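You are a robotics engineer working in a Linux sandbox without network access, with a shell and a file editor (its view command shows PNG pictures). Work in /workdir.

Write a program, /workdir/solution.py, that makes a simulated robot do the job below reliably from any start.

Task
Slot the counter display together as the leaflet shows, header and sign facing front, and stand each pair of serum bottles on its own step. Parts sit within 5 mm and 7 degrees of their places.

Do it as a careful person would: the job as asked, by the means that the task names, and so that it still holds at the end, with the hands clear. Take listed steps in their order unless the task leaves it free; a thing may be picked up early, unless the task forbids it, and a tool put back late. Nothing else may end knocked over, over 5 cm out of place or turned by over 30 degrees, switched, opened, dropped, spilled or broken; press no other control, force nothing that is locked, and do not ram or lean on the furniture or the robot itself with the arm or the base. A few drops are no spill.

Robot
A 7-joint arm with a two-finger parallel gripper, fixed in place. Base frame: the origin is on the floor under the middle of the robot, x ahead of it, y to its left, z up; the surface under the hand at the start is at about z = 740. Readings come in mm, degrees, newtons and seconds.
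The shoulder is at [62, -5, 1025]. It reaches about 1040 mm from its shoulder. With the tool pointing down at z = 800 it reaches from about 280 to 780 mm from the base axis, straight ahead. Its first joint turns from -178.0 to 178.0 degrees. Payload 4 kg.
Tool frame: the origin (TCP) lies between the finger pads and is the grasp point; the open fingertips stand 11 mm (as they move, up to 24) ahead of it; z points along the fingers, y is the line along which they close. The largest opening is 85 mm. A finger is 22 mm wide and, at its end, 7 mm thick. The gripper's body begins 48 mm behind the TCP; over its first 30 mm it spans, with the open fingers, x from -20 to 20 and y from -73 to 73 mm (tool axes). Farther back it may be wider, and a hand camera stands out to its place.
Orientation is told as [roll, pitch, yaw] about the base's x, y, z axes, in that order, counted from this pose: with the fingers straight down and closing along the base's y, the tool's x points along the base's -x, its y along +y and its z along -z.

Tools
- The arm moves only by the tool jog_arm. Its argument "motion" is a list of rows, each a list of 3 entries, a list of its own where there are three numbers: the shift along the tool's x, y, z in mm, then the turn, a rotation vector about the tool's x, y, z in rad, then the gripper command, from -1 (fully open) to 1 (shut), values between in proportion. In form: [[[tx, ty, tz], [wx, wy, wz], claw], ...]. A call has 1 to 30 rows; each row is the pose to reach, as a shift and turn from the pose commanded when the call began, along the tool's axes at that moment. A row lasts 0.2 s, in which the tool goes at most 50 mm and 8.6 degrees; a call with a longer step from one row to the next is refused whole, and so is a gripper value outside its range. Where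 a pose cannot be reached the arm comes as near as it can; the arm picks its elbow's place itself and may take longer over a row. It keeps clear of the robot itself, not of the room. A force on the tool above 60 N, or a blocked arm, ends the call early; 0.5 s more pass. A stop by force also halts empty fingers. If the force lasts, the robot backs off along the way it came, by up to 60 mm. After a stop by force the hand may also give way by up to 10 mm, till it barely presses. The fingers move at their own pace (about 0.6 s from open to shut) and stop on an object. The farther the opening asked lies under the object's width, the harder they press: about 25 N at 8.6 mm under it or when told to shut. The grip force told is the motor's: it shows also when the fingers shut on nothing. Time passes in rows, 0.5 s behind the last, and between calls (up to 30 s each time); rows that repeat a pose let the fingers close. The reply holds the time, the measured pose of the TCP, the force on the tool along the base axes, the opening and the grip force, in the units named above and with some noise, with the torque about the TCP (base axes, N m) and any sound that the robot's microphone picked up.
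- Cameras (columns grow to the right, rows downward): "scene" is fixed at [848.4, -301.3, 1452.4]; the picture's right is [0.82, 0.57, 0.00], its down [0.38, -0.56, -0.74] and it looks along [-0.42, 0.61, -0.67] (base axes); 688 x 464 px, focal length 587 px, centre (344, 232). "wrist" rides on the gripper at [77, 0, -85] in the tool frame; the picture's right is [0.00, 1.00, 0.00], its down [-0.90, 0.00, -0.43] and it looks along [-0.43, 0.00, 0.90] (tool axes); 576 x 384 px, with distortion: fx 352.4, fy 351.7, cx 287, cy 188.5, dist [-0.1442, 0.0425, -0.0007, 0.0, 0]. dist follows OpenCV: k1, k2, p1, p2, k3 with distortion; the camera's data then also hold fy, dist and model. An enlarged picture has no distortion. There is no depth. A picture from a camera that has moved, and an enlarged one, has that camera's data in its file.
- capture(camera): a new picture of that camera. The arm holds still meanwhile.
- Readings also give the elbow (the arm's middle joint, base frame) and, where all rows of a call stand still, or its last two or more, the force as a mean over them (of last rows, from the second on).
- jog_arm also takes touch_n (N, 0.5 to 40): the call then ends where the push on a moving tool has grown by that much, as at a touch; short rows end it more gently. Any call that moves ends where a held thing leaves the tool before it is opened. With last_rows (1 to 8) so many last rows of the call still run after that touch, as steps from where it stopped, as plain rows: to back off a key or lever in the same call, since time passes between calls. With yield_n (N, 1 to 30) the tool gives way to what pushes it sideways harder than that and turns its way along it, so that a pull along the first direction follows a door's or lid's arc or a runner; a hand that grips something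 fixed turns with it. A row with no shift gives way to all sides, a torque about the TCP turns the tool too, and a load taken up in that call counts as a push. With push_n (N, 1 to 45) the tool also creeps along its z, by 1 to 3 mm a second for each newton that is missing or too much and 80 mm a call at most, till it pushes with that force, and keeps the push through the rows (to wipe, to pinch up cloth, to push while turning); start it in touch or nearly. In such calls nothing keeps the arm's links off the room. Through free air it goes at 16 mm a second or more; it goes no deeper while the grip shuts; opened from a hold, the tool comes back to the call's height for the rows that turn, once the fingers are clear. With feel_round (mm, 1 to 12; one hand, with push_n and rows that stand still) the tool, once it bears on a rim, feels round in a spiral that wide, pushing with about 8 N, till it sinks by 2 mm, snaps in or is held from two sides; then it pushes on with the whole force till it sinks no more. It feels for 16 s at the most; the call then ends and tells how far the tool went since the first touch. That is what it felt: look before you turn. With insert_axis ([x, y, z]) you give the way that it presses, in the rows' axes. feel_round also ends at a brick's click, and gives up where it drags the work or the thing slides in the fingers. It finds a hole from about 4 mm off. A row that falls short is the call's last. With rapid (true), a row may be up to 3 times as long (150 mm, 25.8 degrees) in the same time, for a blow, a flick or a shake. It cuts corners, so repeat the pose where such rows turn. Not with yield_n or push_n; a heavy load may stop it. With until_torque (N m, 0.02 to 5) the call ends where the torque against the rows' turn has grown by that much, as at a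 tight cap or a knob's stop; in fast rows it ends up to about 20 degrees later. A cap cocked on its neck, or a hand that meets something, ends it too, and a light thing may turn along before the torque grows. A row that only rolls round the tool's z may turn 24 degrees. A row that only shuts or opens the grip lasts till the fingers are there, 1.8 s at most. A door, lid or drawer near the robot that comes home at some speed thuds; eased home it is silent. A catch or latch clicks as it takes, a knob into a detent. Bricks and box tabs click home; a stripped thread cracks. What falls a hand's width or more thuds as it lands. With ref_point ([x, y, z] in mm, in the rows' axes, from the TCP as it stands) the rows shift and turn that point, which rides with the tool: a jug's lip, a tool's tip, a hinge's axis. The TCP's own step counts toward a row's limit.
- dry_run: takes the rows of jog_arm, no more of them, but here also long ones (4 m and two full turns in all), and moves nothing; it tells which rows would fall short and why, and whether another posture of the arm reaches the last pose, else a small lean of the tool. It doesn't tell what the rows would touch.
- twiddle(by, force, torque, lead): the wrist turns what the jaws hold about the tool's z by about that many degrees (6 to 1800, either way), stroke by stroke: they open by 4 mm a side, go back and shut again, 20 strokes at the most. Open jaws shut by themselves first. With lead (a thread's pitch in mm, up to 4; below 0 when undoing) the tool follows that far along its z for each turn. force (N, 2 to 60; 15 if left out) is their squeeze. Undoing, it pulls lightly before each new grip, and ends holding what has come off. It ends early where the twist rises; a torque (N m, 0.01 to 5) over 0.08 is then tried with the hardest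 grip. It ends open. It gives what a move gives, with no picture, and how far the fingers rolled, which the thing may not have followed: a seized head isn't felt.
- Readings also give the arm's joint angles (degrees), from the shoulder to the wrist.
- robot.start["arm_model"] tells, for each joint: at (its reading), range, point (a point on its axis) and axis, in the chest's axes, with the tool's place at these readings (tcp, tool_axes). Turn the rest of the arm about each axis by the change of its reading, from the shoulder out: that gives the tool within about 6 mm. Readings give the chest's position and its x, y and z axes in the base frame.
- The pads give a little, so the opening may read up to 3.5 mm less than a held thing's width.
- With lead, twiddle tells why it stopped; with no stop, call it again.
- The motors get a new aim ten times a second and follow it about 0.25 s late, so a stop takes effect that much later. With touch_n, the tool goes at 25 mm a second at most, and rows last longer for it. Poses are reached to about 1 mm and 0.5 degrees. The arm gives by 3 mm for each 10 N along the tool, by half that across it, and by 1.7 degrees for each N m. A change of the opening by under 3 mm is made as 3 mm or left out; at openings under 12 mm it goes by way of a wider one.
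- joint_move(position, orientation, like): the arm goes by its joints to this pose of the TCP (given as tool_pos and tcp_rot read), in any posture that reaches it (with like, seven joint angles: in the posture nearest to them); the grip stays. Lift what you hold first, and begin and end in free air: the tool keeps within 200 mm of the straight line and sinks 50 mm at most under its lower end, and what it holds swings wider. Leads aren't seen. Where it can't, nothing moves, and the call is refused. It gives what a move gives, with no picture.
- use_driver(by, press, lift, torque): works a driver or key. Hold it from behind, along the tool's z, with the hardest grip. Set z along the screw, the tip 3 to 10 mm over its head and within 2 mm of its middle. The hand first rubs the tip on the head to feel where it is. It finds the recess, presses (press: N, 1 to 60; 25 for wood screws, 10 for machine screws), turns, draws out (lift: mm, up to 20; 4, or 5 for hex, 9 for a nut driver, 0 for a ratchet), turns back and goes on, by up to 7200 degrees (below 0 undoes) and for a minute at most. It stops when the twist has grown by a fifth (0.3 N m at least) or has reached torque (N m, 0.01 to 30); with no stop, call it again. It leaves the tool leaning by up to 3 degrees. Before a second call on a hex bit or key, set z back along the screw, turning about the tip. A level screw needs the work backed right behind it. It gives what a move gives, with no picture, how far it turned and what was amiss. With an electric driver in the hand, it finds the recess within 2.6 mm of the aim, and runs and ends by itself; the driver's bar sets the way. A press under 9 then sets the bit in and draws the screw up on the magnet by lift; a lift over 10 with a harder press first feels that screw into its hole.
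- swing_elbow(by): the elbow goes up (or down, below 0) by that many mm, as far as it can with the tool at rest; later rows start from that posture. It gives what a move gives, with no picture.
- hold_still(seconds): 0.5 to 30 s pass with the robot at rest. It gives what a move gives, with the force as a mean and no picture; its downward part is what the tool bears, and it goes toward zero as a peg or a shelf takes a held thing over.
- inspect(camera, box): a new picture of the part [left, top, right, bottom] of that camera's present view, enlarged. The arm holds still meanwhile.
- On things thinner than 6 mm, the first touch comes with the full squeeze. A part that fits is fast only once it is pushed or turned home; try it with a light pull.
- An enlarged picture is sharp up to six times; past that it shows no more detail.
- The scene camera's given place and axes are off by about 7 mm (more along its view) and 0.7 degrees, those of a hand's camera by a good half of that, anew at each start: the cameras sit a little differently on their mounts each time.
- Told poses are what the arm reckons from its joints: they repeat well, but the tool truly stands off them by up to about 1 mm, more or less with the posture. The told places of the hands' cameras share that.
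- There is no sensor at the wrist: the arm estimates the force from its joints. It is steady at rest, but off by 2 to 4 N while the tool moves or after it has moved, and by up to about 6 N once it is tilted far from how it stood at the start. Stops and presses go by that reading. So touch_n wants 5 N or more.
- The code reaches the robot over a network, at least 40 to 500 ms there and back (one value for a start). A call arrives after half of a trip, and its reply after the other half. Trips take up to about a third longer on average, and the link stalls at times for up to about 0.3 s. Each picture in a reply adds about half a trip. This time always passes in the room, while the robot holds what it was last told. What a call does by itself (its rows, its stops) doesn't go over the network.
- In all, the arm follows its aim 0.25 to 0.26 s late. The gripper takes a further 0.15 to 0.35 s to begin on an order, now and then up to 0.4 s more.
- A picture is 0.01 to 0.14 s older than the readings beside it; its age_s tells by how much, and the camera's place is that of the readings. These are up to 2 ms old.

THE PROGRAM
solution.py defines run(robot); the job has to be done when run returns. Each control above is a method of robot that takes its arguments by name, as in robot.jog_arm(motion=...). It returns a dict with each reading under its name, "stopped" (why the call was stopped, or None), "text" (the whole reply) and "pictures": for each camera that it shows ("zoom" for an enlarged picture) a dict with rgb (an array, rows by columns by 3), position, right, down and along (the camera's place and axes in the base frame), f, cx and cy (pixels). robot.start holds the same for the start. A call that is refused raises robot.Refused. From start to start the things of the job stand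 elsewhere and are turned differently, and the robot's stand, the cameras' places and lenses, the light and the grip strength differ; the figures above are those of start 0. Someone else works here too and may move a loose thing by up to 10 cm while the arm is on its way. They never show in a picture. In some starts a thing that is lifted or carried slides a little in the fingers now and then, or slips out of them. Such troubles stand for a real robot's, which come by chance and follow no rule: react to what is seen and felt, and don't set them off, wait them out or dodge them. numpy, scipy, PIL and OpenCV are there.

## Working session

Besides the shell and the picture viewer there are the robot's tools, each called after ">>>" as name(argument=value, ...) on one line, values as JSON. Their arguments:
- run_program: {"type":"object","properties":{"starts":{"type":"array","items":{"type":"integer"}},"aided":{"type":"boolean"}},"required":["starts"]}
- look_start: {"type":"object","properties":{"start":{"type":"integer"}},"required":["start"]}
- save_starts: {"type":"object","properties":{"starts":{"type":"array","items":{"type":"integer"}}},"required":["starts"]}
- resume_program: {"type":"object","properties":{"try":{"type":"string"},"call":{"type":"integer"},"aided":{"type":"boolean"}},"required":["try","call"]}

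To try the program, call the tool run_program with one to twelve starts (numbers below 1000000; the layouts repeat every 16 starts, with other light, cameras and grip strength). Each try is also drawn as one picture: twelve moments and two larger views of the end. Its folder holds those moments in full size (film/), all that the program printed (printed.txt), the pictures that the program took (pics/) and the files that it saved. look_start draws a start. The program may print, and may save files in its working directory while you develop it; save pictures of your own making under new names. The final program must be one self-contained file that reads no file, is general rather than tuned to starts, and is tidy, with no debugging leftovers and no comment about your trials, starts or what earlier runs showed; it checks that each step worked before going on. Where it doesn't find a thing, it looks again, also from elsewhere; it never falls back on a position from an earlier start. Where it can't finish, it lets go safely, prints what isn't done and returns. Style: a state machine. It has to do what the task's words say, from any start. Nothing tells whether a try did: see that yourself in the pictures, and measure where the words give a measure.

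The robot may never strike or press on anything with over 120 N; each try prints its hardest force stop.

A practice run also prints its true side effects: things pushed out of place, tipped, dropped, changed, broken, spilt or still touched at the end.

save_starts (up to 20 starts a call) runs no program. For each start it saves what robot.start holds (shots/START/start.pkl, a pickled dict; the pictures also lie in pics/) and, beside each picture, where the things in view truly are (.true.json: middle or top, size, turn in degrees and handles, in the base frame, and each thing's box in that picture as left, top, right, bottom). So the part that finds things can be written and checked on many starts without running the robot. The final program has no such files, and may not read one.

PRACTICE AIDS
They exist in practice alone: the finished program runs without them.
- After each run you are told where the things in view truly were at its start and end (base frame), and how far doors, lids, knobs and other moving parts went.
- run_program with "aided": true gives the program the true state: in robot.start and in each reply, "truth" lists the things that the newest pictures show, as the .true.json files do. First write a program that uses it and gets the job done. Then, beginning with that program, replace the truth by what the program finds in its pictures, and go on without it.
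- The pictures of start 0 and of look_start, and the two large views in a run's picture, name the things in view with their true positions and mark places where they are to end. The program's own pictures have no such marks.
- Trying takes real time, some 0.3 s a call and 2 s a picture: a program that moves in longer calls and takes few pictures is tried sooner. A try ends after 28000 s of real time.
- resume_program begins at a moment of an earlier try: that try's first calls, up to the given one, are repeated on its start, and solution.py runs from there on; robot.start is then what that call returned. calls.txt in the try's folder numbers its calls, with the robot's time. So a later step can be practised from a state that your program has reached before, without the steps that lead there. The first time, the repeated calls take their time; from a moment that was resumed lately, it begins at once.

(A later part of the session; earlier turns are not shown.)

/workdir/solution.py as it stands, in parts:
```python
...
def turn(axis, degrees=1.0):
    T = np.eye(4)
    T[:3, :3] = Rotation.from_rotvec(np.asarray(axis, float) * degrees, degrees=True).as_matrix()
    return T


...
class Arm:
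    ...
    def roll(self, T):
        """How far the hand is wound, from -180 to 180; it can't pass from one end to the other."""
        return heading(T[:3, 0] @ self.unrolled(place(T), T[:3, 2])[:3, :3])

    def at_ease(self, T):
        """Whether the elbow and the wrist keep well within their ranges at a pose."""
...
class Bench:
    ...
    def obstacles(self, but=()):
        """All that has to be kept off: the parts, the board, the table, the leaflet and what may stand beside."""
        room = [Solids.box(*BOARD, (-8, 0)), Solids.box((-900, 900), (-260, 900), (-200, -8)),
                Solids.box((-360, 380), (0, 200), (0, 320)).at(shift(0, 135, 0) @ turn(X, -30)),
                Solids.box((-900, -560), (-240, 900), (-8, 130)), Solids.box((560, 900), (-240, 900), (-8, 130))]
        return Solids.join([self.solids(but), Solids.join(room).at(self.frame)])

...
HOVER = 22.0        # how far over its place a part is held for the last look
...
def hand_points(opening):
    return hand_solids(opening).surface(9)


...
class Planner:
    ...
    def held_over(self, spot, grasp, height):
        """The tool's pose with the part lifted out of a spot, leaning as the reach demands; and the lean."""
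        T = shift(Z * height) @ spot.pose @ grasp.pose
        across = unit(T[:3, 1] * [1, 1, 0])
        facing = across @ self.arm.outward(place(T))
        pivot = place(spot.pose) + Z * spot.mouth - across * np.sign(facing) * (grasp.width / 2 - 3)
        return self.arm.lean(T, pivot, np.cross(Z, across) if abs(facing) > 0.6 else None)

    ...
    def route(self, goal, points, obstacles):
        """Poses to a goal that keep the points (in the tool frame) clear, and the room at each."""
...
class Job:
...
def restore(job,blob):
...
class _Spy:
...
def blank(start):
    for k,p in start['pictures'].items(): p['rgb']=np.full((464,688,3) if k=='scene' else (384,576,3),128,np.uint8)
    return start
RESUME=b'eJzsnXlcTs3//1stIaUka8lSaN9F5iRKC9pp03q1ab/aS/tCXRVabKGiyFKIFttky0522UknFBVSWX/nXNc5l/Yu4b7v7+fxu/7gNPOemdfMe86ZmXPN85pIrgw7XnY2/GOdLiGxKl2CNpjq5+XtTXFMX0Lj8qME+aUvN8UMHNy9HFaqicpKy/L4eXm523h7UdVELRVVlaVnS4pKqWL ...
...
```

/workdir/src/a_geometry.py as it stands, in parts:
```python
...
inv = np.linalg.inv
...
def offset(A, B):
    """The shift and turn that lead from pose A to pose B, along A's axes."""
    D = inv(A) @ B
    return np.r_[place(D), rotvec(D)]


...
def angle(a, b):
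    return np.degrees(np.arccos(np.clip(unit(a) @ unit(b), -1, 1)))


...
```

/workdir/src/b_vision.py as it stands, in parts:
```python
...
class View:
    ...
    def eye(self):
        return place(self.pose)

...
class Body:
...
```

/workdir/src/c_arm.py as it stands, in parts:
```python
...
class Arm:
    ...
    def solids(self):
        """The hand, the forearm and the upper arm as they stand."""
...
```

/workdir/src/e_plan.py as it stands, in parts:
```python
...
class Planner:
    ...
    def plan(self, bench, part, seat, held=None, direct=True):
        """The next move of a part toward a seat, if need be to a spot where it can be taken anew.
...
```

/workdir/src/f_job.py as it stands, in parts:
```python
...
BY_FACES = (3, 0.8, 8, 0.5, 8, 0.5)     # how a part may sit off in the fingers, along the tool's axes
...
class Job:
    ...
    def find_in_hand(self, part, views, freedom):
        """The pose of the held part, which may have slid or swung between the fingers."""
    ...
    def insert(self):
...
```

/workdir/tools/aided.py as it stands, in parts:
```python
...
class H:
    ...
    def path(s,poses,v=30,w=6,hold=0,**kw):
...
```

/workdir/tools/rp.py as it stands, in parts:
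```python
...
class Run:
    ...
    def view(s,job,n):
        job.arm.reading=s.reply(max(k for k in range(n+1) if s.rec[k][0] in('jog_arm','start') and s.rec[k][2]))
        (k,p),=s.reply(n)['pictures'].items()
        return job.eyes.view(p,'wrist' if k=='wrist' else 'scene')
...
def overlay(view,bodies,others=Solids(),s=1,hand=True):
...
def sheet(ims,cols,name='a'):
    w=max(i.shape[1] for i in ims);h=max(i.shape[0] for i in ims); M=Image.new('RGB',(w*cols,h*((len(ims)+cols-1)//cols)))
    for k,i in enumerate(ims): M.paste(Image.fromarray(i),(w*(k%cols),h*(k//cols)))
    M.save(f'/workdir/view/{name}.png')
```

```bash
cd /workdir; cat tools/rp.py tools/devhook.py tools/lg.py tools/bench_hand.py; ls runs/023_start3 runs/024_start5; grep -v "^ *$" runs/023_start3/log.txt | sed -n 1,30p | cut -c1-220
```

```text
"""Offline replay helpers: r=Run('013_start4'); job=r.job(call[,state]); r.view(job,call)."""
import sys,glob,pickle,types,time,os
sys.path.insert(0,'/workdir/tools'); import build
S=types.ModuleType('S'); sys.modules['S']=S; exec(compile(build.source(True),'/workdir/solution.py','exec'),S.__dict__)
globals().update({k:v for k,v in S.__dict__.items() if not k.startswith('__')})
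from PIL import Image
np.set_printoptions(suppress=True,precision=2,linewidth=170)
class Diverged(Exception): pass
class Run:
    Refused=type('Refused',(Exception,),{})
    def __init__(s,name):
        s.d=glob.glob(f'/workdir/runs/{name}*')[0] if '_' not in name else f'/workdir/runs/{name}'
        s.rec=pickle.load(open(s.d+'/calls.pkl','rb')); s.n=0
        s.snaps=pickle.load(open(s.d+'/snaps.pkl','rb')) if os.path.exists(s.d+'/snaps.pkl') else []
        fs=sorted(glob.glob(s.d+'/pics/*.png'),key=lambda f:int(os.path.basename(f).split('_')[0]))
        calls=[n for n,c in enumerate(s.rec) if n and c[2] and c[2]['pictures']]
        s.files={n:[f] for n,f in zip(calls[::-1],fs[::-1])}; s.files[0]=fs[:2]
        s.start=s.reply(0)
    def reply(s,n):
        r=dict(s.rec[n][2]); P={}
        for k,p in r['pictures'].items():
            f=[q for q in s.files.get(n,[]) if q.endswith(k+'.png')]
            P[k]={**p,'rgb':np.array(Image.open(f[0]).convert('RGB')) if f else np.full((464,688,3) if k=='scene' else (384,576,3),128,np.uint8)}
        r['pictures']=P; return r
    def take(s,kind):
        """next recorded reply of this kind; moves may be split differently"""
        if kind=='jog_arm':
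            if s.n+1<len(s.rec) and s.rec[s.n+1][0]==kind: s.n+=1
            return s.reply(max(k for k in range(s.n+1) if s.rec[k][0] in('jog_arm','start')))
        s.n+=1
        while s.rec[s.n][0]=='jog_arm': s.n+=1; s.cur.arm.reading=s.reply(s.n-1)
        if s.rec[s.n][0]!=kind: raise Diverged((s.n,kind))
        return s.reply(s.n)
    def jog_arm(s,**k): return s.take('jog_arm')
    def capture(s,**k): return s.take('capture')
    def inspect(s,**k): return s.take('inspect')
    def job(s,call=0,state=None):
        job=s.cur=Job(s); s.n=call
        if call or state: restore(job,[q for q in s.snaps if q[0]==call and state in(None,q[1])][0][2])
        return job
    def view(s,job,n):
        job.arm.reading=s.reply(max(k for k in range(n+1) if s.rec[k][0] in('jog_arm','start') and s.rec[k][2]))
        (k,p),=s.reply(n)['pictures'].items()
        return job.eyes.view(p,'wrist' if k=='wrist' else 'scene')
    def truth(s,n): return s.rec[n][2].get('truth')
def overlay(view,bodies,others=Solids(),s=1,hand=True):
    im=cv2.resize(np.clip(view.image*view.camera.gains*1.2,0,255).astype(np.uint8),None,fx=s,fy=s,interpolation=cv2.INTER_CUBIC)
    if hand:
        cs,_=cv2.findContours(cv2.resize((~view.clear[CUT]).astype(np.uint8),None,fx=s,fy=s),cv2.RETR_LIST,cv2.CHAIN_APPROX_NONE); cv2.drawContours(im,cs,-1,(255,0,255),1)
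    for b in bodies:
        m=match_edges(b.shape,b.pose,view,Solids.join([others]+[o.solids for o in bodies if o is not b]),1.2)
        if m is None: continue
        ok=(m[4]>.25)&(abs(m[2])<.5+2*m[3])
        for p,o in zip(view.project(m[0]),ok): cv2.circle(im,tuple(np.round(((p+.5)*s-.5)*16).astype(int)),14,(0,255,0) if o else (255,0,0),-1,cv2.LINE_AA,4)
    return im
def sheet(ims,cols,name='a'):
    w=max(i.shape[1] for i in ims);h=max(i.shape[0] for i in ims); M=Image.new('RGB',(w*cols,h*((len(ims)+cols-1)//cols)))
    for k,i in enumerate(ims): M.paste(Image.fromarray(i),(w*(k%cols),h*(k//cols)))
    M.save(f'/workdir/view/{name}.png')
import pickle as _pk, time as _tm, traceback as _tb, io as _io, base64 as _b64, zlib as _zl
_SHAPES={s.name:s for s in [PLINTH,SIDE,STEP,HEADER,SIGN,*BOTTLES,RACKS[SIDE]]}
class _P(_pk.Pickler):
    def persistent_id(s,o):
        if isinstance(o,Shape): return ('shape',o.name)
        if isinstance(o,Spot):
            for k,q in enumerate(SEATS):
                if q is o: return ('seat',k)
        if isinstance(o,type) and globals().get(o.__name__) is o and o.__module__==Job.__module__: return ('cls',o.__name__)
class _U(_pk.Unpickler):
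    def persistent_load(s,p): return _SHAPES[p[1]] if p[0]=='shape' else SEATS[p[1]] if p[0]=='seat' else globals()[p[1]]
def snapshot(job):
    d={k:v for k,v in job.__dict__.items() if k not in('robot','arm','eyes','planner','state') and not callable(v)}
    f=_io.BytesIO(); _P(f).dump((d,{k:c.__dict__ for k,c in job.eyes.cameras.items()},job.arm.claw,{k:v for k,v in job.arm.reading.items() if k not in('pictures','truth','text')})); return f.getvalue()
def restore(job,blob):
    d,cams,claw,reading=_U(_io.BytesIO(blob)).load(); job.__dict__.update(d)
    if job.bench and isinstance(job.bench.racks,Solids):
        b=job.bench; parts=b.parts; b.racks=[]; b.parts=[h for k,h in enumerate(b.homes) if h.shape is not HEADER or abs(h.pose[:3,0]@b.frame[:3,0])>.9]; b.note_homes(); b.parts=parts; b.refusals=set(); job.clues=[]
    job.__dict__.setdefault('in_doubt',False)
    if job.bench:
        job.bench.__dict__.setdefault('traces',[])
        for r,h in zip(job.bench.racks,[h for h in job.bench.homes if h.shape in RACKS]): r.shape=RACKS[h.shape]
    job.arm.claw=claw; job.arm.reading=reading
    for k,c in cams.items(): job.eyes.cameras[k].__dict__.update(c)
class _Spy:
    def __init__(s,robot,log,start=None):
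        s.r=robot; s.start=start or robot.start; s.Refused=robot.Refused; s.rec=[('start',{},s.strip(s.start))]; s.log=log; s.truth=robot.start.get('truth',[]); s.clock=0; s.snaps=[]
    def strip(s,r): return {**r,'pictures':{k:{a:b for a,b in p.items() if a!='rgb'} for k,p in r.get('pictures',{}).items()}}
    def __getattr__(s,n):
        def f(**k):
            try: r=getattr(s.r,n)(**k)
            except s.Refused as e: s.log('   REFUSED',e); s.rec.append((n,k,None)); raise
            s.rec.append((n,k,s.strip(r))); s.clock=r.get('clock',s.clock)
            if r.get('truth'): s.truth=r['truth']
            ex=[l for l in r['text'].split('\n') if l.startswith('heard')]
            if r['stopped'] and not (k.get('touch_n')==TOUCH and 'as much as was ask' in r['stopped']) or ex: s.log('   !',len(s.rec)-1,str(r['stopped'])[:70],ex,'F',r.get('ft_force'),'w',r.get('width'))
            return r
        return f
def instrument(job,spy,log):
    f1=lambda v:'('+' '.join(f'{x:.1f}' for x in np.ravel(v))+')'
    def terr(b):
        T=[t for t in spy.truth if b.shape.name.split()[-1] in t['name']]
        if not T: return ''
        t=min(T,key=lambda t:norm(t['centre']-place(b.pose))); R=turn(Z,45)[:3,:3]
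        return f" err{f1(R@(place(b.pose)-t['centre']))} tilt {angle(b.pose[:3,2],Z):.0f}/{t['tilt']}"
    last={}
    fu=Bench.follow_up
    def follow_up(self,*a,**k):
        last['fits']=fu(self,*a,**k); return last['fits']
    Bench.follow_up=follow_up
    def wrap_(name):
        h=getattr(job,name)
        def g():
            t=_tm.process_time(); n0=len(spy.rec)-1; h0=job.held; nxt=None
            spy.snaps.append((n0,name,snapshot(job)))
            if UNTIL and name=='approach' and job.seat.name.endswith(tuple(UNTIL.split(','))) and job.bench.at_home(job.plan.part): return State.STOP
            try:
                if name=='carry': forced_drop(job,log)
                nxt=h(); return nxt
            finally:
                x=''; b=job.bench; p=job.plan
                try:
                    fs=lambda q: f" fit {last['fits'][q].seen:.0f}/{last['fits'][q].support:.2f}"
                    if name in('survey','search','review') and b: x='missing '+str([s.name for s in b.missing()])+' '+' '.join(f"{q.shape.name[:4]}{f1(apply(inv(b.frame),place(q.pose)))}t{angle(q.pose[:3,2],Z):.0f}" for q in b.parts if name=='search' and (not any(b.occupant(s) is q for s in SEATS)) and not any(norm(place(q.pose)-place(hm.pose))<4 for hm in b.homes))+terr(b.plinth)
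                    if name=='choose' and nxt is State.APPROACH: x=f"{job.seat.name} cost {p.cost:.1f} to '{p.target.name}' lean {job.planner.held_over(p.source,p.grasp,p.source.depth)[1]} {job.planner.held_over(p.target,p.grasp,p.target.depth)[1]} tilt {angle((p.source.pose@p.grasp.pose)[:3,2],-Z):.0f} {angle((p.target.pose@p.grasp.pose)[:3,2],-Z):.0f} w{p.grasp.width}{'s'*p.grasp.skims}"+('' if p.target.name else f" at{f1(apply(inv(b.frame),place(p.target.pose)))}t{angle(p.target.pose[:3,2],Z):.0f}")
                    if name=='approach': x=fs(p.part)+terr(p.part)
                    if name=='grasp': x=f'w {job.arm.width}'
                    if name=='aim' and job.held: x=f"slip{f1(offset(np.eye(4),inv(job.held.pose)@h0.pose))}"+fs(p.part)+terr(p.part)+' | base'+fs(b.plinth)+terr(b.plinth)
                    if name=='insert' and job.held: x=f"stops {[round(float(c[2]['tool_pos'][2]-place(job.planner.held_over(p.target,job.held,0)[0])[2]),1) for c in spy.rec[n0+1:] if c[2] and c[2]['stopped']]} left {place(job.arm.pose)[2]-place(job.planner.held_over(p.target,job.held,0)[0])[2]:.1f} F{f1(job.arm.reading['ft_force'])} probes {len(job.probes)}"
                    if name=='verify': m=misfit(p.part.shape,p.part.pose,b.seat_pose(job.seat) if p.target.name else p.target.pose); x=f"misfit{f1(m[0])} {m[1]:.1f}"+fs(p.part)+terr(p.part)
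                except Exception as e: x='logerr '+repr(e)
                if name not in('carry','release','lift') or nxt is None: log(f"{n0} {spy.clock:.0f}s {name}>{nxt.name.lower() if nxt else 'EXC'} {x}"+(f" cpu{_tm.process_time()-t:.0f}" if _tm.process_time()-t>8 else ''))
        setattr(job,name,g)
    for s in State:
        if s is not State.STOP: wrap_(s.name.lower())
DROP=None
def forced_drop(job,log):
    """DROP = (salt, {word: chance}): lets go part way along the route, once a seat."""
    if not DROP or job.counts['forced '+job.seat.name]: return
    job.counts['forced '+job.seat.name]+=1
    rng=np.random.default_rng([DROP[0],SEATS.index(job.seat),int(abs(job.robot.start['tool_pos'][0])*10)])
    if rng.random()>max([p for w,p in DROP[1].items() if w in job.seat.name],default=0): return
    t=job.plan.target; pts=np.r_[hand_points(round(job.arm.width)),apply(inv(job.held.pose),job.plan.part.shape.points)]
    poses,rooms=job.planner.route(job.planner.held_over(t,job.held,t.depth+HOVER)[0],pts,job.bench.obstacles())
    share=rng.random()**1.3; n=max(1,int(share*len(poses))); job.move(poses[:n],np.clip(rooms[:n]/35,.3,.8))
    log(f'   DROP {job.seat.name} share {share:.2f} at',np.round(apply(inv(job.bench.frame),place(job.arm.pose@inv(job.held.pose)))))
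    job.arm.grip(job.held.width+6); job.held=None; raise Interrupted
def blank(start):
    for k,p in start['pictures'].items(): p['rgb']=np.full((464,688,3) if k=='scene' else (384,576,3),128,np.uint8)
    return start
RESUME=None
UNTIL=None
def run(robot):
    out=open('log.txt','w')
    def log(*a): print(*a,file=out,flush=True)
    start=None
    if RESUME: start,n0,name,blob,_=min(_pk.loads(_zl.decompress(_b64.b64decode(RESUME))),key=lambda c:norm(np.array(c[4])-robot.start['tool_pos'])); blank(start)
    spy=_Spy(robot,log,start)
    try:
        job=Job(spy)
        if RESUME:
            restore(job,blob); spy.rec+=[('skip',{},None)]*n0; job.state=State[name.upper()]
        instrument(job,spy,log); job.run()
    except Exception: log(_tb.format_exc()); print('crash')
    finally: _pk.dump(spy.rec,open('calls.pkl','wb')); _pk.dump(spy.snaps,open('snaps.pkl','wb'))
"""lg.py RUNPREFIX: only the unusual lines of each log, and the end state against the truth."""
import sys,glob,re,pickle,numpy as np
NORMAL={'survey>choose','choose>approach','approach>grasp','grasp>carry','grasp>lift','aim>insert','insert>release','verify>choose','choose>review','review>stop'}
for d in sorted(glob.glob(f'/workdir/runs/{sys.argv[1]}*'),key=lambda d:int(d.split('start')[1])):
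    L=open(d+'/log.txt').read().split('\n'); print('==',d.split('/')[-1],'layout',int(d.split('start')[1])%16,L[-2].split()[1] if len(L)>1 and len(L[-2].split())>1 else '',open(d+'/printed.txt').read().strip()[:200])
    seat=''; n=0
    for l in L:
        w=l.split()
        if not w: continue
        m=re.search(r'choose>approach (.*?) cost',l)
        if m: seat=m.group(1)
        odd=len(w)<3 or w[2] not in NORMAL or "missing ['" in l or "to ''" in l
        m=re.search(r'slip\(([^)]*)\)',l)
        if m and max(map(abs,map(float,m.group(1).split())))>3.5: odd=True
        m=re.search(r'misfit\(([^)]*)\) ([\d.]+)',l)
        if m and (np.linalg.norm(list(map(float,m.group(1).split())))>3 or float(m.group(2))>3): odd=True
        m=re.search(r'fit (\d+)/([\d.]+)',l)
        if m and float(m.group(2))<(.4 if 'bottle' in seat else .55): odd=True
        if odd:
            n+=1
            if n<=int(sys.argv[2] if len(sys.argv)>2 else 14): print('  ',seat[:12].ljust(12),l[:175])
"""In-hand fit errors (relative to the plinth's error) over recorded aim states."""
import sys; sys.path.insert(0,'/workdir/tools')
from rp import *
from multiprocessing import Pool
R45=turn(Z,45)[:3,:3]
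def one(d):
    r=Run(d); out=[]
    for call,st,_ in r.snaps:
        if st!='aim' or call+2>=len(r.rec) or r.rec[call+1][0]!='capture': continue
        job=r.job(call,'aim'); part=job.plan.part; b=job.bench
        if len(sys.argv)>1 and sys.argv[1] not in part.shape.name: continue
        T=r.truth(call+2) or []
        prior=job.arm.pose@inv(job.held.pose)
        tr=min([t for t in T if part.shape.name.split()[-1] in t['name']],key=lambda t:norm(t['centre']-place(prior)),default=None)
        pl=[t for t in T if 'plinth' in t['name']]
        if tr is None or not pl or norm(tr['centre']-place(prior))>70: continue
        job.replan=lambda *a,**k:None; b.relocate=lambda v:None; job.look_from=lambda *a:None; job.board_zooms=lambda:[]
        t=time.time()
        try: job.aim()
        except Exception as e: print(d,call,repr(e)); continue
        base=place(b.plinth.pose)-pl[0]['centre']
        out.append((d,call,part.shape.name,R45@(place(prior)-tr['centre']-base),R45@(place(part.pose)-tr['centre']-base),angle(part.pose[:3,2],Z)-tr['tilt'],time.time()-t))
    return out
if __name__=='__main__':
    ds=[os.path.basename(d) for p in (sys.argv[2] if len(sys.argv)>2 else '016,019,020').split(',') for d in sorted(glob.glob(f'/workdir/runs/{p}_*'))]
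    rows=sum(Pool(2).map(one,ds,1),[])
    for nm in sorted({r[2] for r in rows}):
        E=np.array([r[4] for r in rows if r[2]==nm]); Pp=np.array([r[3] for r in rows if r[2]==nm]); mad=lambda A:1.48*np.median(abs(A-np.median(A,0)),0)
        print(nm.ljust(14),len(E),'med',np.median(E,0),'sd',mad(E),'| prior med',np.median(Pp,0),'sd',mad(Pp),'t %.1f'%np.mean([r[6] for r in rows if r[2]==nm]))
        for r in rows:
            if r[2]==nm and (norm(r[4]-np.median(E,0))>2.6 or abs(r[5])>3): print('     ',r[0],r[1],'prior',r[3],'fit',r[4],'%.0f'%r[5])
runs/023_start3:
calls.pkl
calls.txt
film
film.png
log.txt
pics
printed.txt
snaps.pkl
solution.py

runs/024_start5:
calls.pkl
calls.txt
film
film.png
log.txt
pics
printed.txt
snaps.pkl
solution.py
375 639s search>choose missing [] yell(238.6 -175.9 14.5)t90 purp(26.0 -188.8 13.4)t90 err(-0.5 -1.8 -0.7) tilt 0/0
384 639s choose>approach left yellow bottle cost 2.1 to '' lean 0.0 0.0 tilt 0 0 w26 at(355.0 -185.0 34.0)t0 cpu9
384 660s approach>grasp  fit 586/0.63 err(0.4 -1.5 -1.7) tilt 0/0
388 668s grasp>lift w 25.5
397 674s aim>insert slip(2.8 1.6 -0.9 0.6 -0.1 0.0) fit 277/0.97 err(1.4 0.1 -0.3) tilt 1/1 | base fit 0/0.00 err(-0.4 -1.6 -0.8) tilt 0/0
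399 678s insert>release stops [] left 2.0 F(-2.3 -0.5 11.7) probes 7
406 682s verify>choose misfit(-0.1 0.4 0.8) 1.0 fit 309/0.66 err(0.0 -0.5 -1.5) tilt 1/0
408 682s choose>approach right purple bottle cost 7.0 to 'right purple bottle' lean 0.0 0.0 tilt 20 70 w26
408 688s approach>grasp  fit 331/0.80 err(0.4 -1.2 0.5) tilt 90/90
412 697s grasp>lift w 25.5
422 706s aim>carry slip(-0.3 -0.1 -1.0 0.2 -10.9 0.7) fit 265/0.92 err(1.8 -1.7 -0.7) tilt 11/1 | base fit 2821/0.85 err(1.0 -1.0 -0.2) tilt 0/0
425 710s aim>carry slip(-2.4 0.2 -0.3 -0.1 10.6 -0.2) fit 279/0.91 err(1.8 -2.1 -0.7) tilt 11/11 | base fit 2943/0.85 err(1.3 -1.0 -0.2) tilt 0/0
428 713s aim>carry slip(2.9 -0.5 0.7 0.1 -11.8 0.2) fit 267/0.86 err(1.8 -2.0 -1.0) tilt 12/0 | base fit 2737/0.85 err(0.9 -1.2 -0.0) tilt 0/0
431 717s aim>carry slip(-2.9 0.0 -0.7 -0.0 11.0 0.0) fit 293/0.92 err(2.3 -2.4 -0.7) tilt 11/13 | base fit 2935/0.85 err(1.4 -1.0 -0.3) tilt 0/0
434 720s aim>carry slip(0.6 0.4 2.7 -0.1 -9.8 -0.2) fit 273/0.83 err(1.1 -1.2 -3.0) tilt 10/2 | base fit 2774/0.87 err(1.3 -1.0 -0.2) tilt 0/0
437 723s aim>carry slip(-1.1 0.2 -2.5 -0.1 11.8 -0.1) fit 270/0.89 err(2.1 -1.7 0.6) tilt 12/11 | base fit 2859/0.86 err(1.3 -0.9 -0.2) tilt 0/0
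440 726s aim>carry slip(2.6 0.1 1.5 0.1 -13.6 0.6) fit 267/0.86 err(1.5 -1.6 -1.8) tilt 13/0 | base fit 2762/0.87 err(1.2 -0.9 0.1) tilt 0/0
443 730s aim>carry slip(-3.6 -0.4 -0.6 -0.0 13.6 -0.1) fit 272/0.91 err(2.5 -1.7 -0.7) tilt 14/15 | base fit 2951/0.85 err(1.5 -1.0 -0.3) tilt 0/0
446 733s aim>carry slip(2.8 -0.2 1.3 0.0 -11.9 0.0) fit 255/0.80 err(1.4 -2.2 -1.8) tilt 12/2 | base fit 2783/0.87 err(1.2 -1.0 -0.0) tilt 0/0
449 737s aim>carry slip(-1.6 -0.4 -3.1 -0.0 7.9 -0.2) fit 286/0.75 err(3.6 -4.0 -0.4) tilt 8/13 | base fit 2944/0.86 err(1.4 -1.1 -0.1) tilt 0/0
452 739s aim>carry slip(-0.8 1.0 2.2 -0.4 6.0 -0.7) fit 255/0.89 err(2.0 -1.6 -0.1) tilt 6/5 | base fit 2775/0.86 err(0.9 -0.9 -0.2) tilt 0/0
455 742s aim>carry slip(0.2 -0.4 -0.5 0.1 -6.0 0.2) fit 259/0.89 err(2.6 -2.5 -0.4) tilt 6/1 | base fit 2766/0.87 err(1.0 -1.0 -0.1) tilt 0/0
458 744s aim>carry slip(-0.0 0.3 0.4 -0.1 6.0 -0.3) fit 257/0.91 err(2.1 -1.5 0.5) tilt 6/5 | base fit 2759/0.88 err(1.2 -0.8 -0.2) tilt 0/0
461 746s aim>carry slip(1.7 -0.3 -3.0 -0.0 -4.4 -0.1) fit 270/0.83 err(3.8 -4.0 1.9) tilt 4/1 | base fit 2813/0.86 err(1.1 -1.0 0.1) tilt 0/0
464 748s aim>carry slip(-1.4 0.1 2.4 -0.0 4.5 -0.1) fit 261/0.94 err(2.2 -2.3 1.5) tilt 5/4 | base fit 2768/0.86 err(1.2 -1.0 -0.0) tilt 0/0
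467 750s aim>carry slip(4.2 -0.1 -5.4 0.1 -4.5 0.4) fit 279/0.74 err(5.2 -5.5 5.7) tilt 5/1 | base fit 2736/0.86 err(1.2 -1.2 -0.1) tilt 0/0
470 752s aim>carry slip(-3.5 -0.2 6.9 -0.0 -7.0 -0.2) fit 262/0.84 err(1.6 -1.8 -0.8) tilt 7/4 | base fit 2786/0.86 err(1.2 -1.3 0.0) tilt 0/0
473 755s aim>carry slip(-1.7 0.5 -1.6 -0.1 11.4 -0.0) fit 258/0.88 err(2.5 -2.6 0.5) tilt 11/10 | base fit 2859/0.85 err(1.3 -0.8 -0.1) tilt 0/0
476 758s aim>carry slip(1.8 0.0 -2.5 -0.0 -4.3 -0.0) fit 267/0.83 err(3.4 -4.0 2.5) tilt 4/1 | base fit 2777/0.86 err(1.1 -0.8 -0.0) tilt 0/0
479 760s aim>carry slip(-4.3 -0.5 8.3 0.0 -8.4 -0.1) fit 267/0.79 err(0.1 -0.4 -6.4) tilt 8/4 | base fit 2741/0.85 err(1.3 -1.1 -0.4) tilt 0/0
```

```bash
cd /workdir; cut -c1-260 runs/024_start5/log.txt | sed -n 1,40p; sed -n 380,415p runs/024_start5/calls.txt | cut -c1-260
```

```text
375 561s search>choose missing [] pink(-112.3 -127.7 13.3)t90 err(2.1 0.0 -0.0) tilt 0/0
384 561s choose>approach left pink bottle cost 6.8 to '' lean 0.0 0.0 tilt 13 80 w26 at(-5.0 -185.0 34.0)t0
384 581s approach>grasp  fit 554/0.97 err(1.9 -0.9 0.1) tilt 90/90
388 590s grasp>lift w 25.5
396 604s carry>EXC 
398 619s recover>carry 
402 636s carry>EXC 
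   ! 408 stopped in row 9: the held thing left the tool; the commanded pose is  ['heard: thud'] F [-1.8, 1.2, 0.6] w 0.0
   ! 409 None ['heard: thud, thud, thud'] F [1.0, 0.0, -1.6] w 0.0
404 650s recover>carry 
409 668s carry>EXC 
411 682s recover>search 
416 716s search>choose missing ['pink bottle']  err(1.7 -0.0 -0.4) tilt 0/0 cpu19
435 716s choose>approach left pink bottle cost 0.1 to 'left pink bottle' lean 0.0 0.0 tilt 0 0 w26
435 735s approach>grasp  fit 599/0.81 err(1.1 -0.0 -2.0) tilt 0/0
439 744s grasp>lift w 25.5
448 747s aim>insert slip(-0.9 0.4 -0.0 -0.2 1.2 0.0) fit 517/0.92 err(1.4 0.4 -1.6) tilt 1/0 | base fit 3516/0.92 err(1.8 0.1 -0.1) tilt 0/0
450 753s insert>release stops [] left -1.3 F(-1.5 0.8 2.1) probes 7
457 756s verify>choose misfit(0.7 0.9 -0.4) 0.4 fit 535/0.72 err(1.2 0.3 -1.4) tilt 0/0
459 756s choose>search 
459 794s search>choose missing ['pink bottle']  err(1.8 -0.1 -0.3) tilt 0/0 cpu19
478 794s choose>search 
478 837s search>choose missing ['pink bottle']  err(1.7 -0.1 -0.2) tilt 0/0 cpu18
497 837s choose>search 
497 880s search>choose missing ['pink bottle']  err(1.7 0.1 -0.1) tilt 0/0 cpu19
516 880s choose>EXC 
380 557.8 s capture
381 561.1 s jog_arm
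382 561.1 s capture
383 561.2 s inspect
384 561.3 s inspect
385 577.7 s jog_arm
386 580.7 s jog_arm
387 580.7 s capture
388 580.8 s inspect
389 581.8 s jog_arm
390 584.6 s jog_arm
391 586.1 s jog_arm
392 586.8 s jog_arm
393 587.6 s jog_arm
394 588.3 s jog_arm
395 590.1 s jog_arm
396 591.0 s jog_arm
397 601.3 s jog_arm
398 603.9 s jog_arm
399 605.0 s jog_arm
400 606.8 s jog_arm
401 611.6 s jog_arm
402 618.6 s joint_move
403 629.8 s jog_arm
404 635.7 s jog_arm
405 636.9 s jog_arm
406 638.6 s jog_arm
407 640.4 s swing_elbow
408 643.0 s jog_arm
409 650.5 s joint_move
410 661.6 s jog_arm
411 667.5 s jog_arm
412 668.6 s jog_arm
413 670.4 s jog_arm
414 672.2 s swing_elbow
415 674.5 s jog_arm
```

```bash
cd /workdir; cat > /tmp/a.py <<'E'
import sys; sys.path.insert(0,'tools')
from rp import *
r=Run('023_start3')
ims=[]
for call in (422,425):
    job=r.job(call,'aim'); part=job.plan.part
    vs=[r.view(job,call+1),r.view(job,call+2)]
    tool=job.arm.pose
    part.pose=tool@inv(job.held.pose)
    print(call,'prior tilt',angle(part.pose[:3,2],Z),'held',offset(np.eye(4),inv(job.held.pose)))
    prior=Body(part.shape,part.pose)
    pose=job.find_in_hand(part,vs,BY_FACES)
    print(angle(pose[:3,2],Z))
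    for v in vs: ims.append(overlay(v,[prior],job.bench.solids()))
    ims.append(overlay(vs[0],[Body(part.shape,pose)],job.bench.solids()))
sheet(ims,3)
r=Run('024_start5')
for n in range(394,416):
    k,a,rep=r.rec[n]
    if rep: print(n,k,np.round(rep['tool_pos']),np.round(rep['tcp_rot']),np.round(rep['joint angles']),rep['width'],str(rep['stopped'])[:90], len(a.get('motion',[])))
print(job.arm.ranges)
E
python /tmp/a.py
```

```text
422 prior tilt 0.29193085489490717 held [  1.88   0.    19.89   0.   110.     0.  ]
1.5871638825287755
425 prior tilt 0.2630758057707076 held [-2.2  -0.19 18.93 -0.53 99.1   0.62]
11.752995236847054
394 jog_arm [313. 395. 781.] [   8.  -10. -105.] [63. 46. -1. 93. 14. 50.  2.] 42.2 None 1
395 jog_arm [313. 395. 781.] [   8.  -10. -105.] [63. 46. -1. 93. 14. 50.  2.] 25.5 None 4
396 jog_arm [312. 394. 788.] [   8.  -10. -105.] [63. 45. -1. 93. 14. 51.  2.] 25.5 None 2
397 jog_arm [328. 315. 836.] [  59.   27. -106.] [ 109.   53.   24.  131.   85.   44. -120.] 25.5 None 30
398 jog_arm [327. 313. 836.] [  10.   65. -171.] [ 109.   55.   22.  130.   82.   47. -175.] 25.5 None 21
399 jog_arm [328. 313. 836.] [  10.   65. -171.] [ 109.   55.   22.  130.   82.   47. -175.] 25.5 None 3
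400 jog_arm [327. 312. 867.] [  10.   65. -171.] [ 109.   49.   23.  131.   81.   49. -170.] 25.5 None 3
401 jog_arm [ 326.  312. 1168.] [  10.   65. -171.] [  86.    6.   -8.  111.   66.   84. -113.] 25.5 None 16
402 joint_move [ 462.  390. 1167.] [   0.   10. -135.] [52. 28. 17. 48. -9. 94.  6.] 25.5 None 0
403 jog_arm [286. 357. 971.] [ 74. -50. -63.] [ 90.  44. -18. 137.  92.  92. -37.] 25.5 None 30
404 jog_arm [287. 356. 958.] [  24.   79. -140.] [  70.   57.  -47.  136.   94.  117. -175.] 25.5 None 30
405 jog_arm [287. 356. 958.] [  24.   79. -140.] [  70.   57.  -47.  136.   94.  117. -175.] 25.5 None 3
406 jog_arm [287. 357. 988.] [  24.   79. -140.] [  72.   48.  -44.  136.   92.  111. -170.] 25.5 None 3
407 swing_elbow [287. 357. 988.] [  24.   79. -140.] [  94.   39.  -12.  137.   91.   87. -170.] 25.5 None 0
408 jog_arm [ 287.  355. 1168.] [  23.   79. -142.] [  84.    9.  -22.  126.   85.   86. -130.] 0.0 stopped in row 9: the held thing left the tool; the commanded pose is now the measured one 9
409 joint_move [ 462.  390. 1168.] [   0.   10. -135.] [50. 29. 13. 47. -7. 95.  5.] 0.0 None 0
410 jog_arm [287. 357. 970.] [ 74. -50. -63.] [ 90.  44. -18. 136.  92.  93. -38.] 0.0 None 30
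411 jog_arm [288. 358. 959.] [  21.   79. -144.] [  70.   57.  -47.  136.   94.  117. -175.] 0.0 None 30
412 jog_arm [287. 358. 959.] [  21.   79. -144.] [  70.   57.  -47.  136.   94.  117. -175.] 0.0 None 3
413 jog_arm [287. 357. 989.] [  21.   79. -144.] [  72.   48.  -45.  136.   92.  111. -170.] 0.0 None 3
414 swing_elbow [287. 357. 989.] [  21.   79. -143.] [  93.   39.  -14.  137.   91.   88. -170.] 0.0 None 0
415 jog_arm [ 287.  358. 1168.] [  21.   79. -144.] [  88.    9.  -18.  125.   84.   85. -129.] 0.0 None 9
[[-175.  175.]
 [-126.  126.]
 [-175.  175.]
 [   2.  145.]
 [-175.  175.]
 [-117.  117.]
 [-175.  175.]]
```

View /workdir/view/a.png

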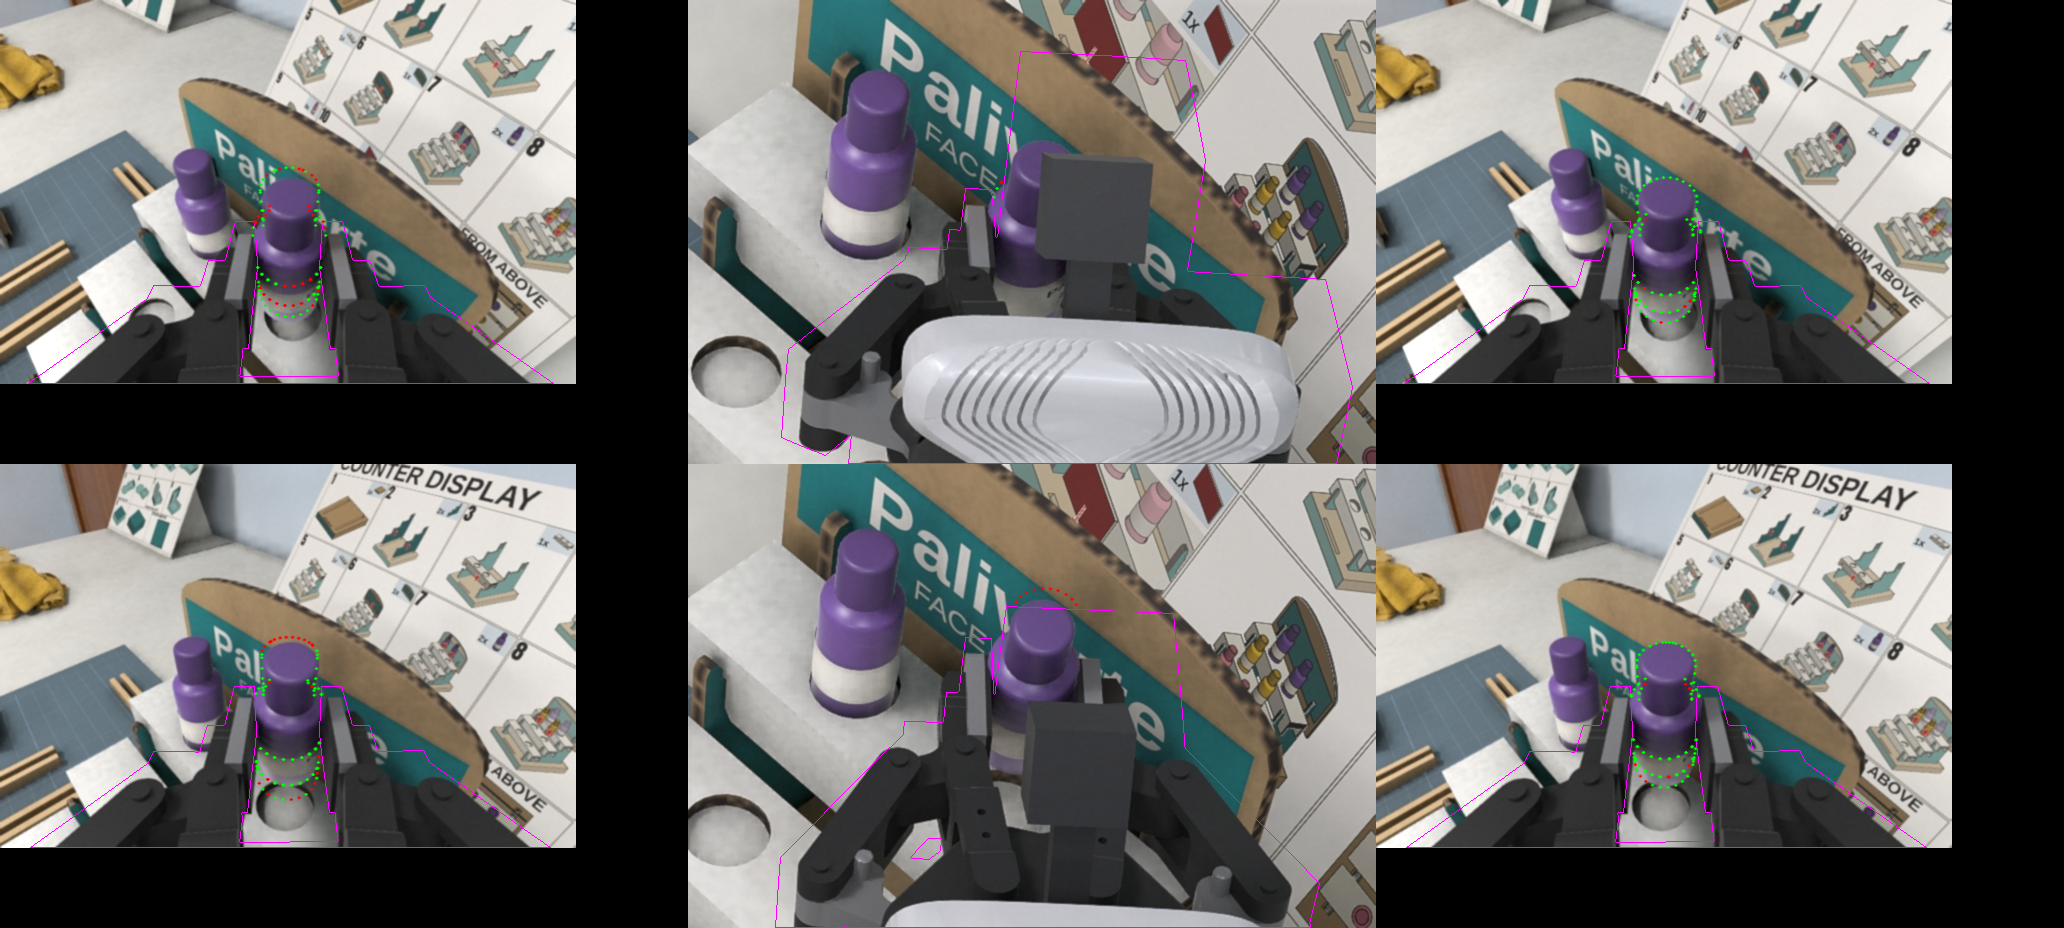

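```bash
cd /workdir; grep -rl dry_run runs/*/solution.py src_v1 2>/dev/null | head; grep -rh "dry" runs/*/printed.txt | head; cat tools/build.py
```

```text
"""build.py [dev] [RUN:CALL[:STATE] ...]: dev adds the hook; RUN:CALL embeds snapshots for resume_program."""
import sys,re,glob,pickle,zlib,base64,os
def source(dev):
    out=''
    for p in sorted(glob.glob('/workdir/src/[a-f]_*.py'))+['/workdir/tools/devhook.py']*dev:
        s=re.sub(r'\Afrom [a-z]_\w+ import \*\n\n\n','',open(p).read())
        out+=(s if not out else '\n\n'+s)
    return out
if __name__=='__main__':
    out=source(len(sys.argv)>1); cases=[]
    for a in sys.argv[2:]:
        run,call,*st=a.split(':'); d=f'/workdir/runs/{run}'; rec=pickle.load(open(d+'/calls.pkl','rb'))
        s=[s for s in pickle.load(open(d+'/snaps.pkl','rb')) if s[0]==int(call)][0]
        pos=[c[2]['tool_pos'] for c in rec[:s[0]+1] if c[2] and 'tool_pos' in c[2]][-1]
        cases.append((rec[0][2],s[0],st[0] if st else s[1],s[2],pos))
    if cases: out=out.replace('RESUME=None','RESUME=%r'%base64.b64encode(zlib.compress(pickle.dumps(cases))))
    if os.environ.get('UNTIL'): out=out.replace('UNTIL=None','UNTIL=%r'%os.environ['UNTIL'])
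    if os.environ.get('DROP'): out=out.replace('DROP=None','DROP=%s'%os.environ['DROP'])
    open('/workdir/solution.py','w').write(out)
```

```bash
cd /workdir; python tools/build.py dev 024_start5:396; cat >> solution.py <<'E'

def run(robot):
    import time
    start,n0,name,blob,_=_pk.loads(_zl.decompress(_b64.b64decode(RESUME)))[0]; blank(start)
    spy=_Spy(robot,print,start); job=Job(spy); restore(job,blob)
    t=job.plan.target; arm=job.arm
    goal=job.planner.held_over(t,job.held,t.depth+HOVER)[0]
    pts=hand_points(26)
    poses,rooms=job.planner.route(goal,pts,job.bench.obstacles())
    def dry(ps):
        steps=[offset(arm.pose,T) for T in ps]
        t0=time.time(); r=robot.dry_run(motion=[[s[:3].tolist(),np.radians(s[3:]).tolist(),arm.claw] for s in steps])
        print(len(ps),{k:v for k,v in r.items() if k not in('truth',)},time.time()-t0)
    print(len(poses), arm.roll(goal), arm.at_ease(goal))
    dry(poses[::-len(poses)//25][::-1])
    dry([goal])
    dry(poses[:5])
    dry([goal@turn(Z,90),goal@turn(Z,180)])
    print(robot.hold_still(seconds=0.5)['clock'])
E
```

```text
(no output)
```

>>> resume_program(try="024_start5", call=396, aided=true)

```text
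start 5: the program ran to its end; ended at 597 s after 5 calls; force stops 0; side effects: cd pink1 is still touched; picture: runs/025_start5/film.png
truly, at the start (base frame, mm): display side middle [313.0, 468.0, 824.0], turned -45.0 degrees; display side middle [270.0, 511.0, 824.0], turned -45.0 degrees; display step middle [712.0, 288.0, 763.0], turned -45.0 degrees; serum bottle middle [429.0, 239.0, 782.0], turned -20.0 degrees; serum bottle middle [305.0, 362.0, 782.0], turned -95.0 degrees; display step middle [655.0, 231.0, 763.0], turned -45.0 degrees; serum bottle middle [491.0, 149.0, 782.0], turned 39.0 degrees; serum bottle middle [387.0, 280.0, 782.0], turned -45.0 degrees; display step middle [590.0, 201.0, 763.0], turned 137.0 degrees; serum bottle middle [346.0, 321.0, 782.0], turned -70.0 degrees; serum bottle middle [470.0, 198.0, 782.0], turned 5.0 degrees; display header middle [362.0, 645.0, 800.0], turned -45.0 degrees; display sign middle [206.0, 581.0, 769.0], turned -45.0 degrees; display work board middle [457.0, 387.0, 750.0], turned -45.0 degrees; display plinth middle [486.0, 416.0, 761.0], turned -45.0 degrees
truly, at the end (base frame, mm): display side middle [546.0, 373.0, 830.0], turned -45.0 degrees; display side middle [447.0, 472.0, 830.0], turned -45.0 degrees; display step middle [528.0, 454.0, 867.0], turned -45.0 degrees; serum bottle middle [429.0, 239.0, 782.0], turned -20.0 degrees; serum bottle middle [317.0, 404.0, 769.0], turned -13.0 degrees; display step middle [491.0, 416.0, 837.0], turned -45.0 degrees; serum bottle middle [468.0, 439.0, 880.0], turned -42.0 degrees; display step middle [454.0, 379.0, 807.0], turned 135.0 degrees; serum bottle middle [506.0, 477.0, 910.0], turned -70.0 degrees; display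 header middle [552.0, 479.0, 912.0], turned -45.0 degrees; display sign middle [207.0, 581.0, 769.0], turned -45.0 degrees; display work board middle [458.0, 387.0, 750.0], turned -45.0 degrees; display plinth middle [489.0, 416.0, 761.0], turned -45.0 degrees; display leaflet middle [704.0, 595.0, 873.0], turned -33.0 degrees
19 -66.10546390612133 False
19 {'stopped': None, 'text': 'would fall short: row 14, 15, 16, 17, 18, 19 (row 14: joint 6, 7 at its end (1 is at the shoulder); short by 2.0 mm and 32.0 degrees; another posture of the arm reaches the last pose)', 'would fall short': 'row 14, 15, 16, 17, 18, 19 (row 14: joint 6, 7 at its end (1 is at the shoulder); short by 2.0 mm and 32.0 degrees; another posture of the arm reaches the last pose)', 'pictures': {}} 3.5558104515075684
1 {'stopped': None, 'text': 'every row is in reach', 'every row is in reach': '', 'pictures': {}} 0.207413911819458
5 {'stopped': None, 'text': 'every row is in reach', 'every row is in reach': '', 'pictures': {}} 0.09644436836242676
2 {'stopped': None, 'text': 'would fall short: row 1, 2 (row 1: joint 4 at its end (1 is at the shoulder); short by 60.0 mm and 97.0 degrees; another posture of the arm reaches the last pose)', 'would fall short': 'row 1, 2 (row 1: joint 4 at its end (1 is at the shoulder); short by 60.0 mm and 97.0 degrees; another posture of the arm reaches the last pose)', 'pictures': {}} 0.3448915481567383
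596.9
```

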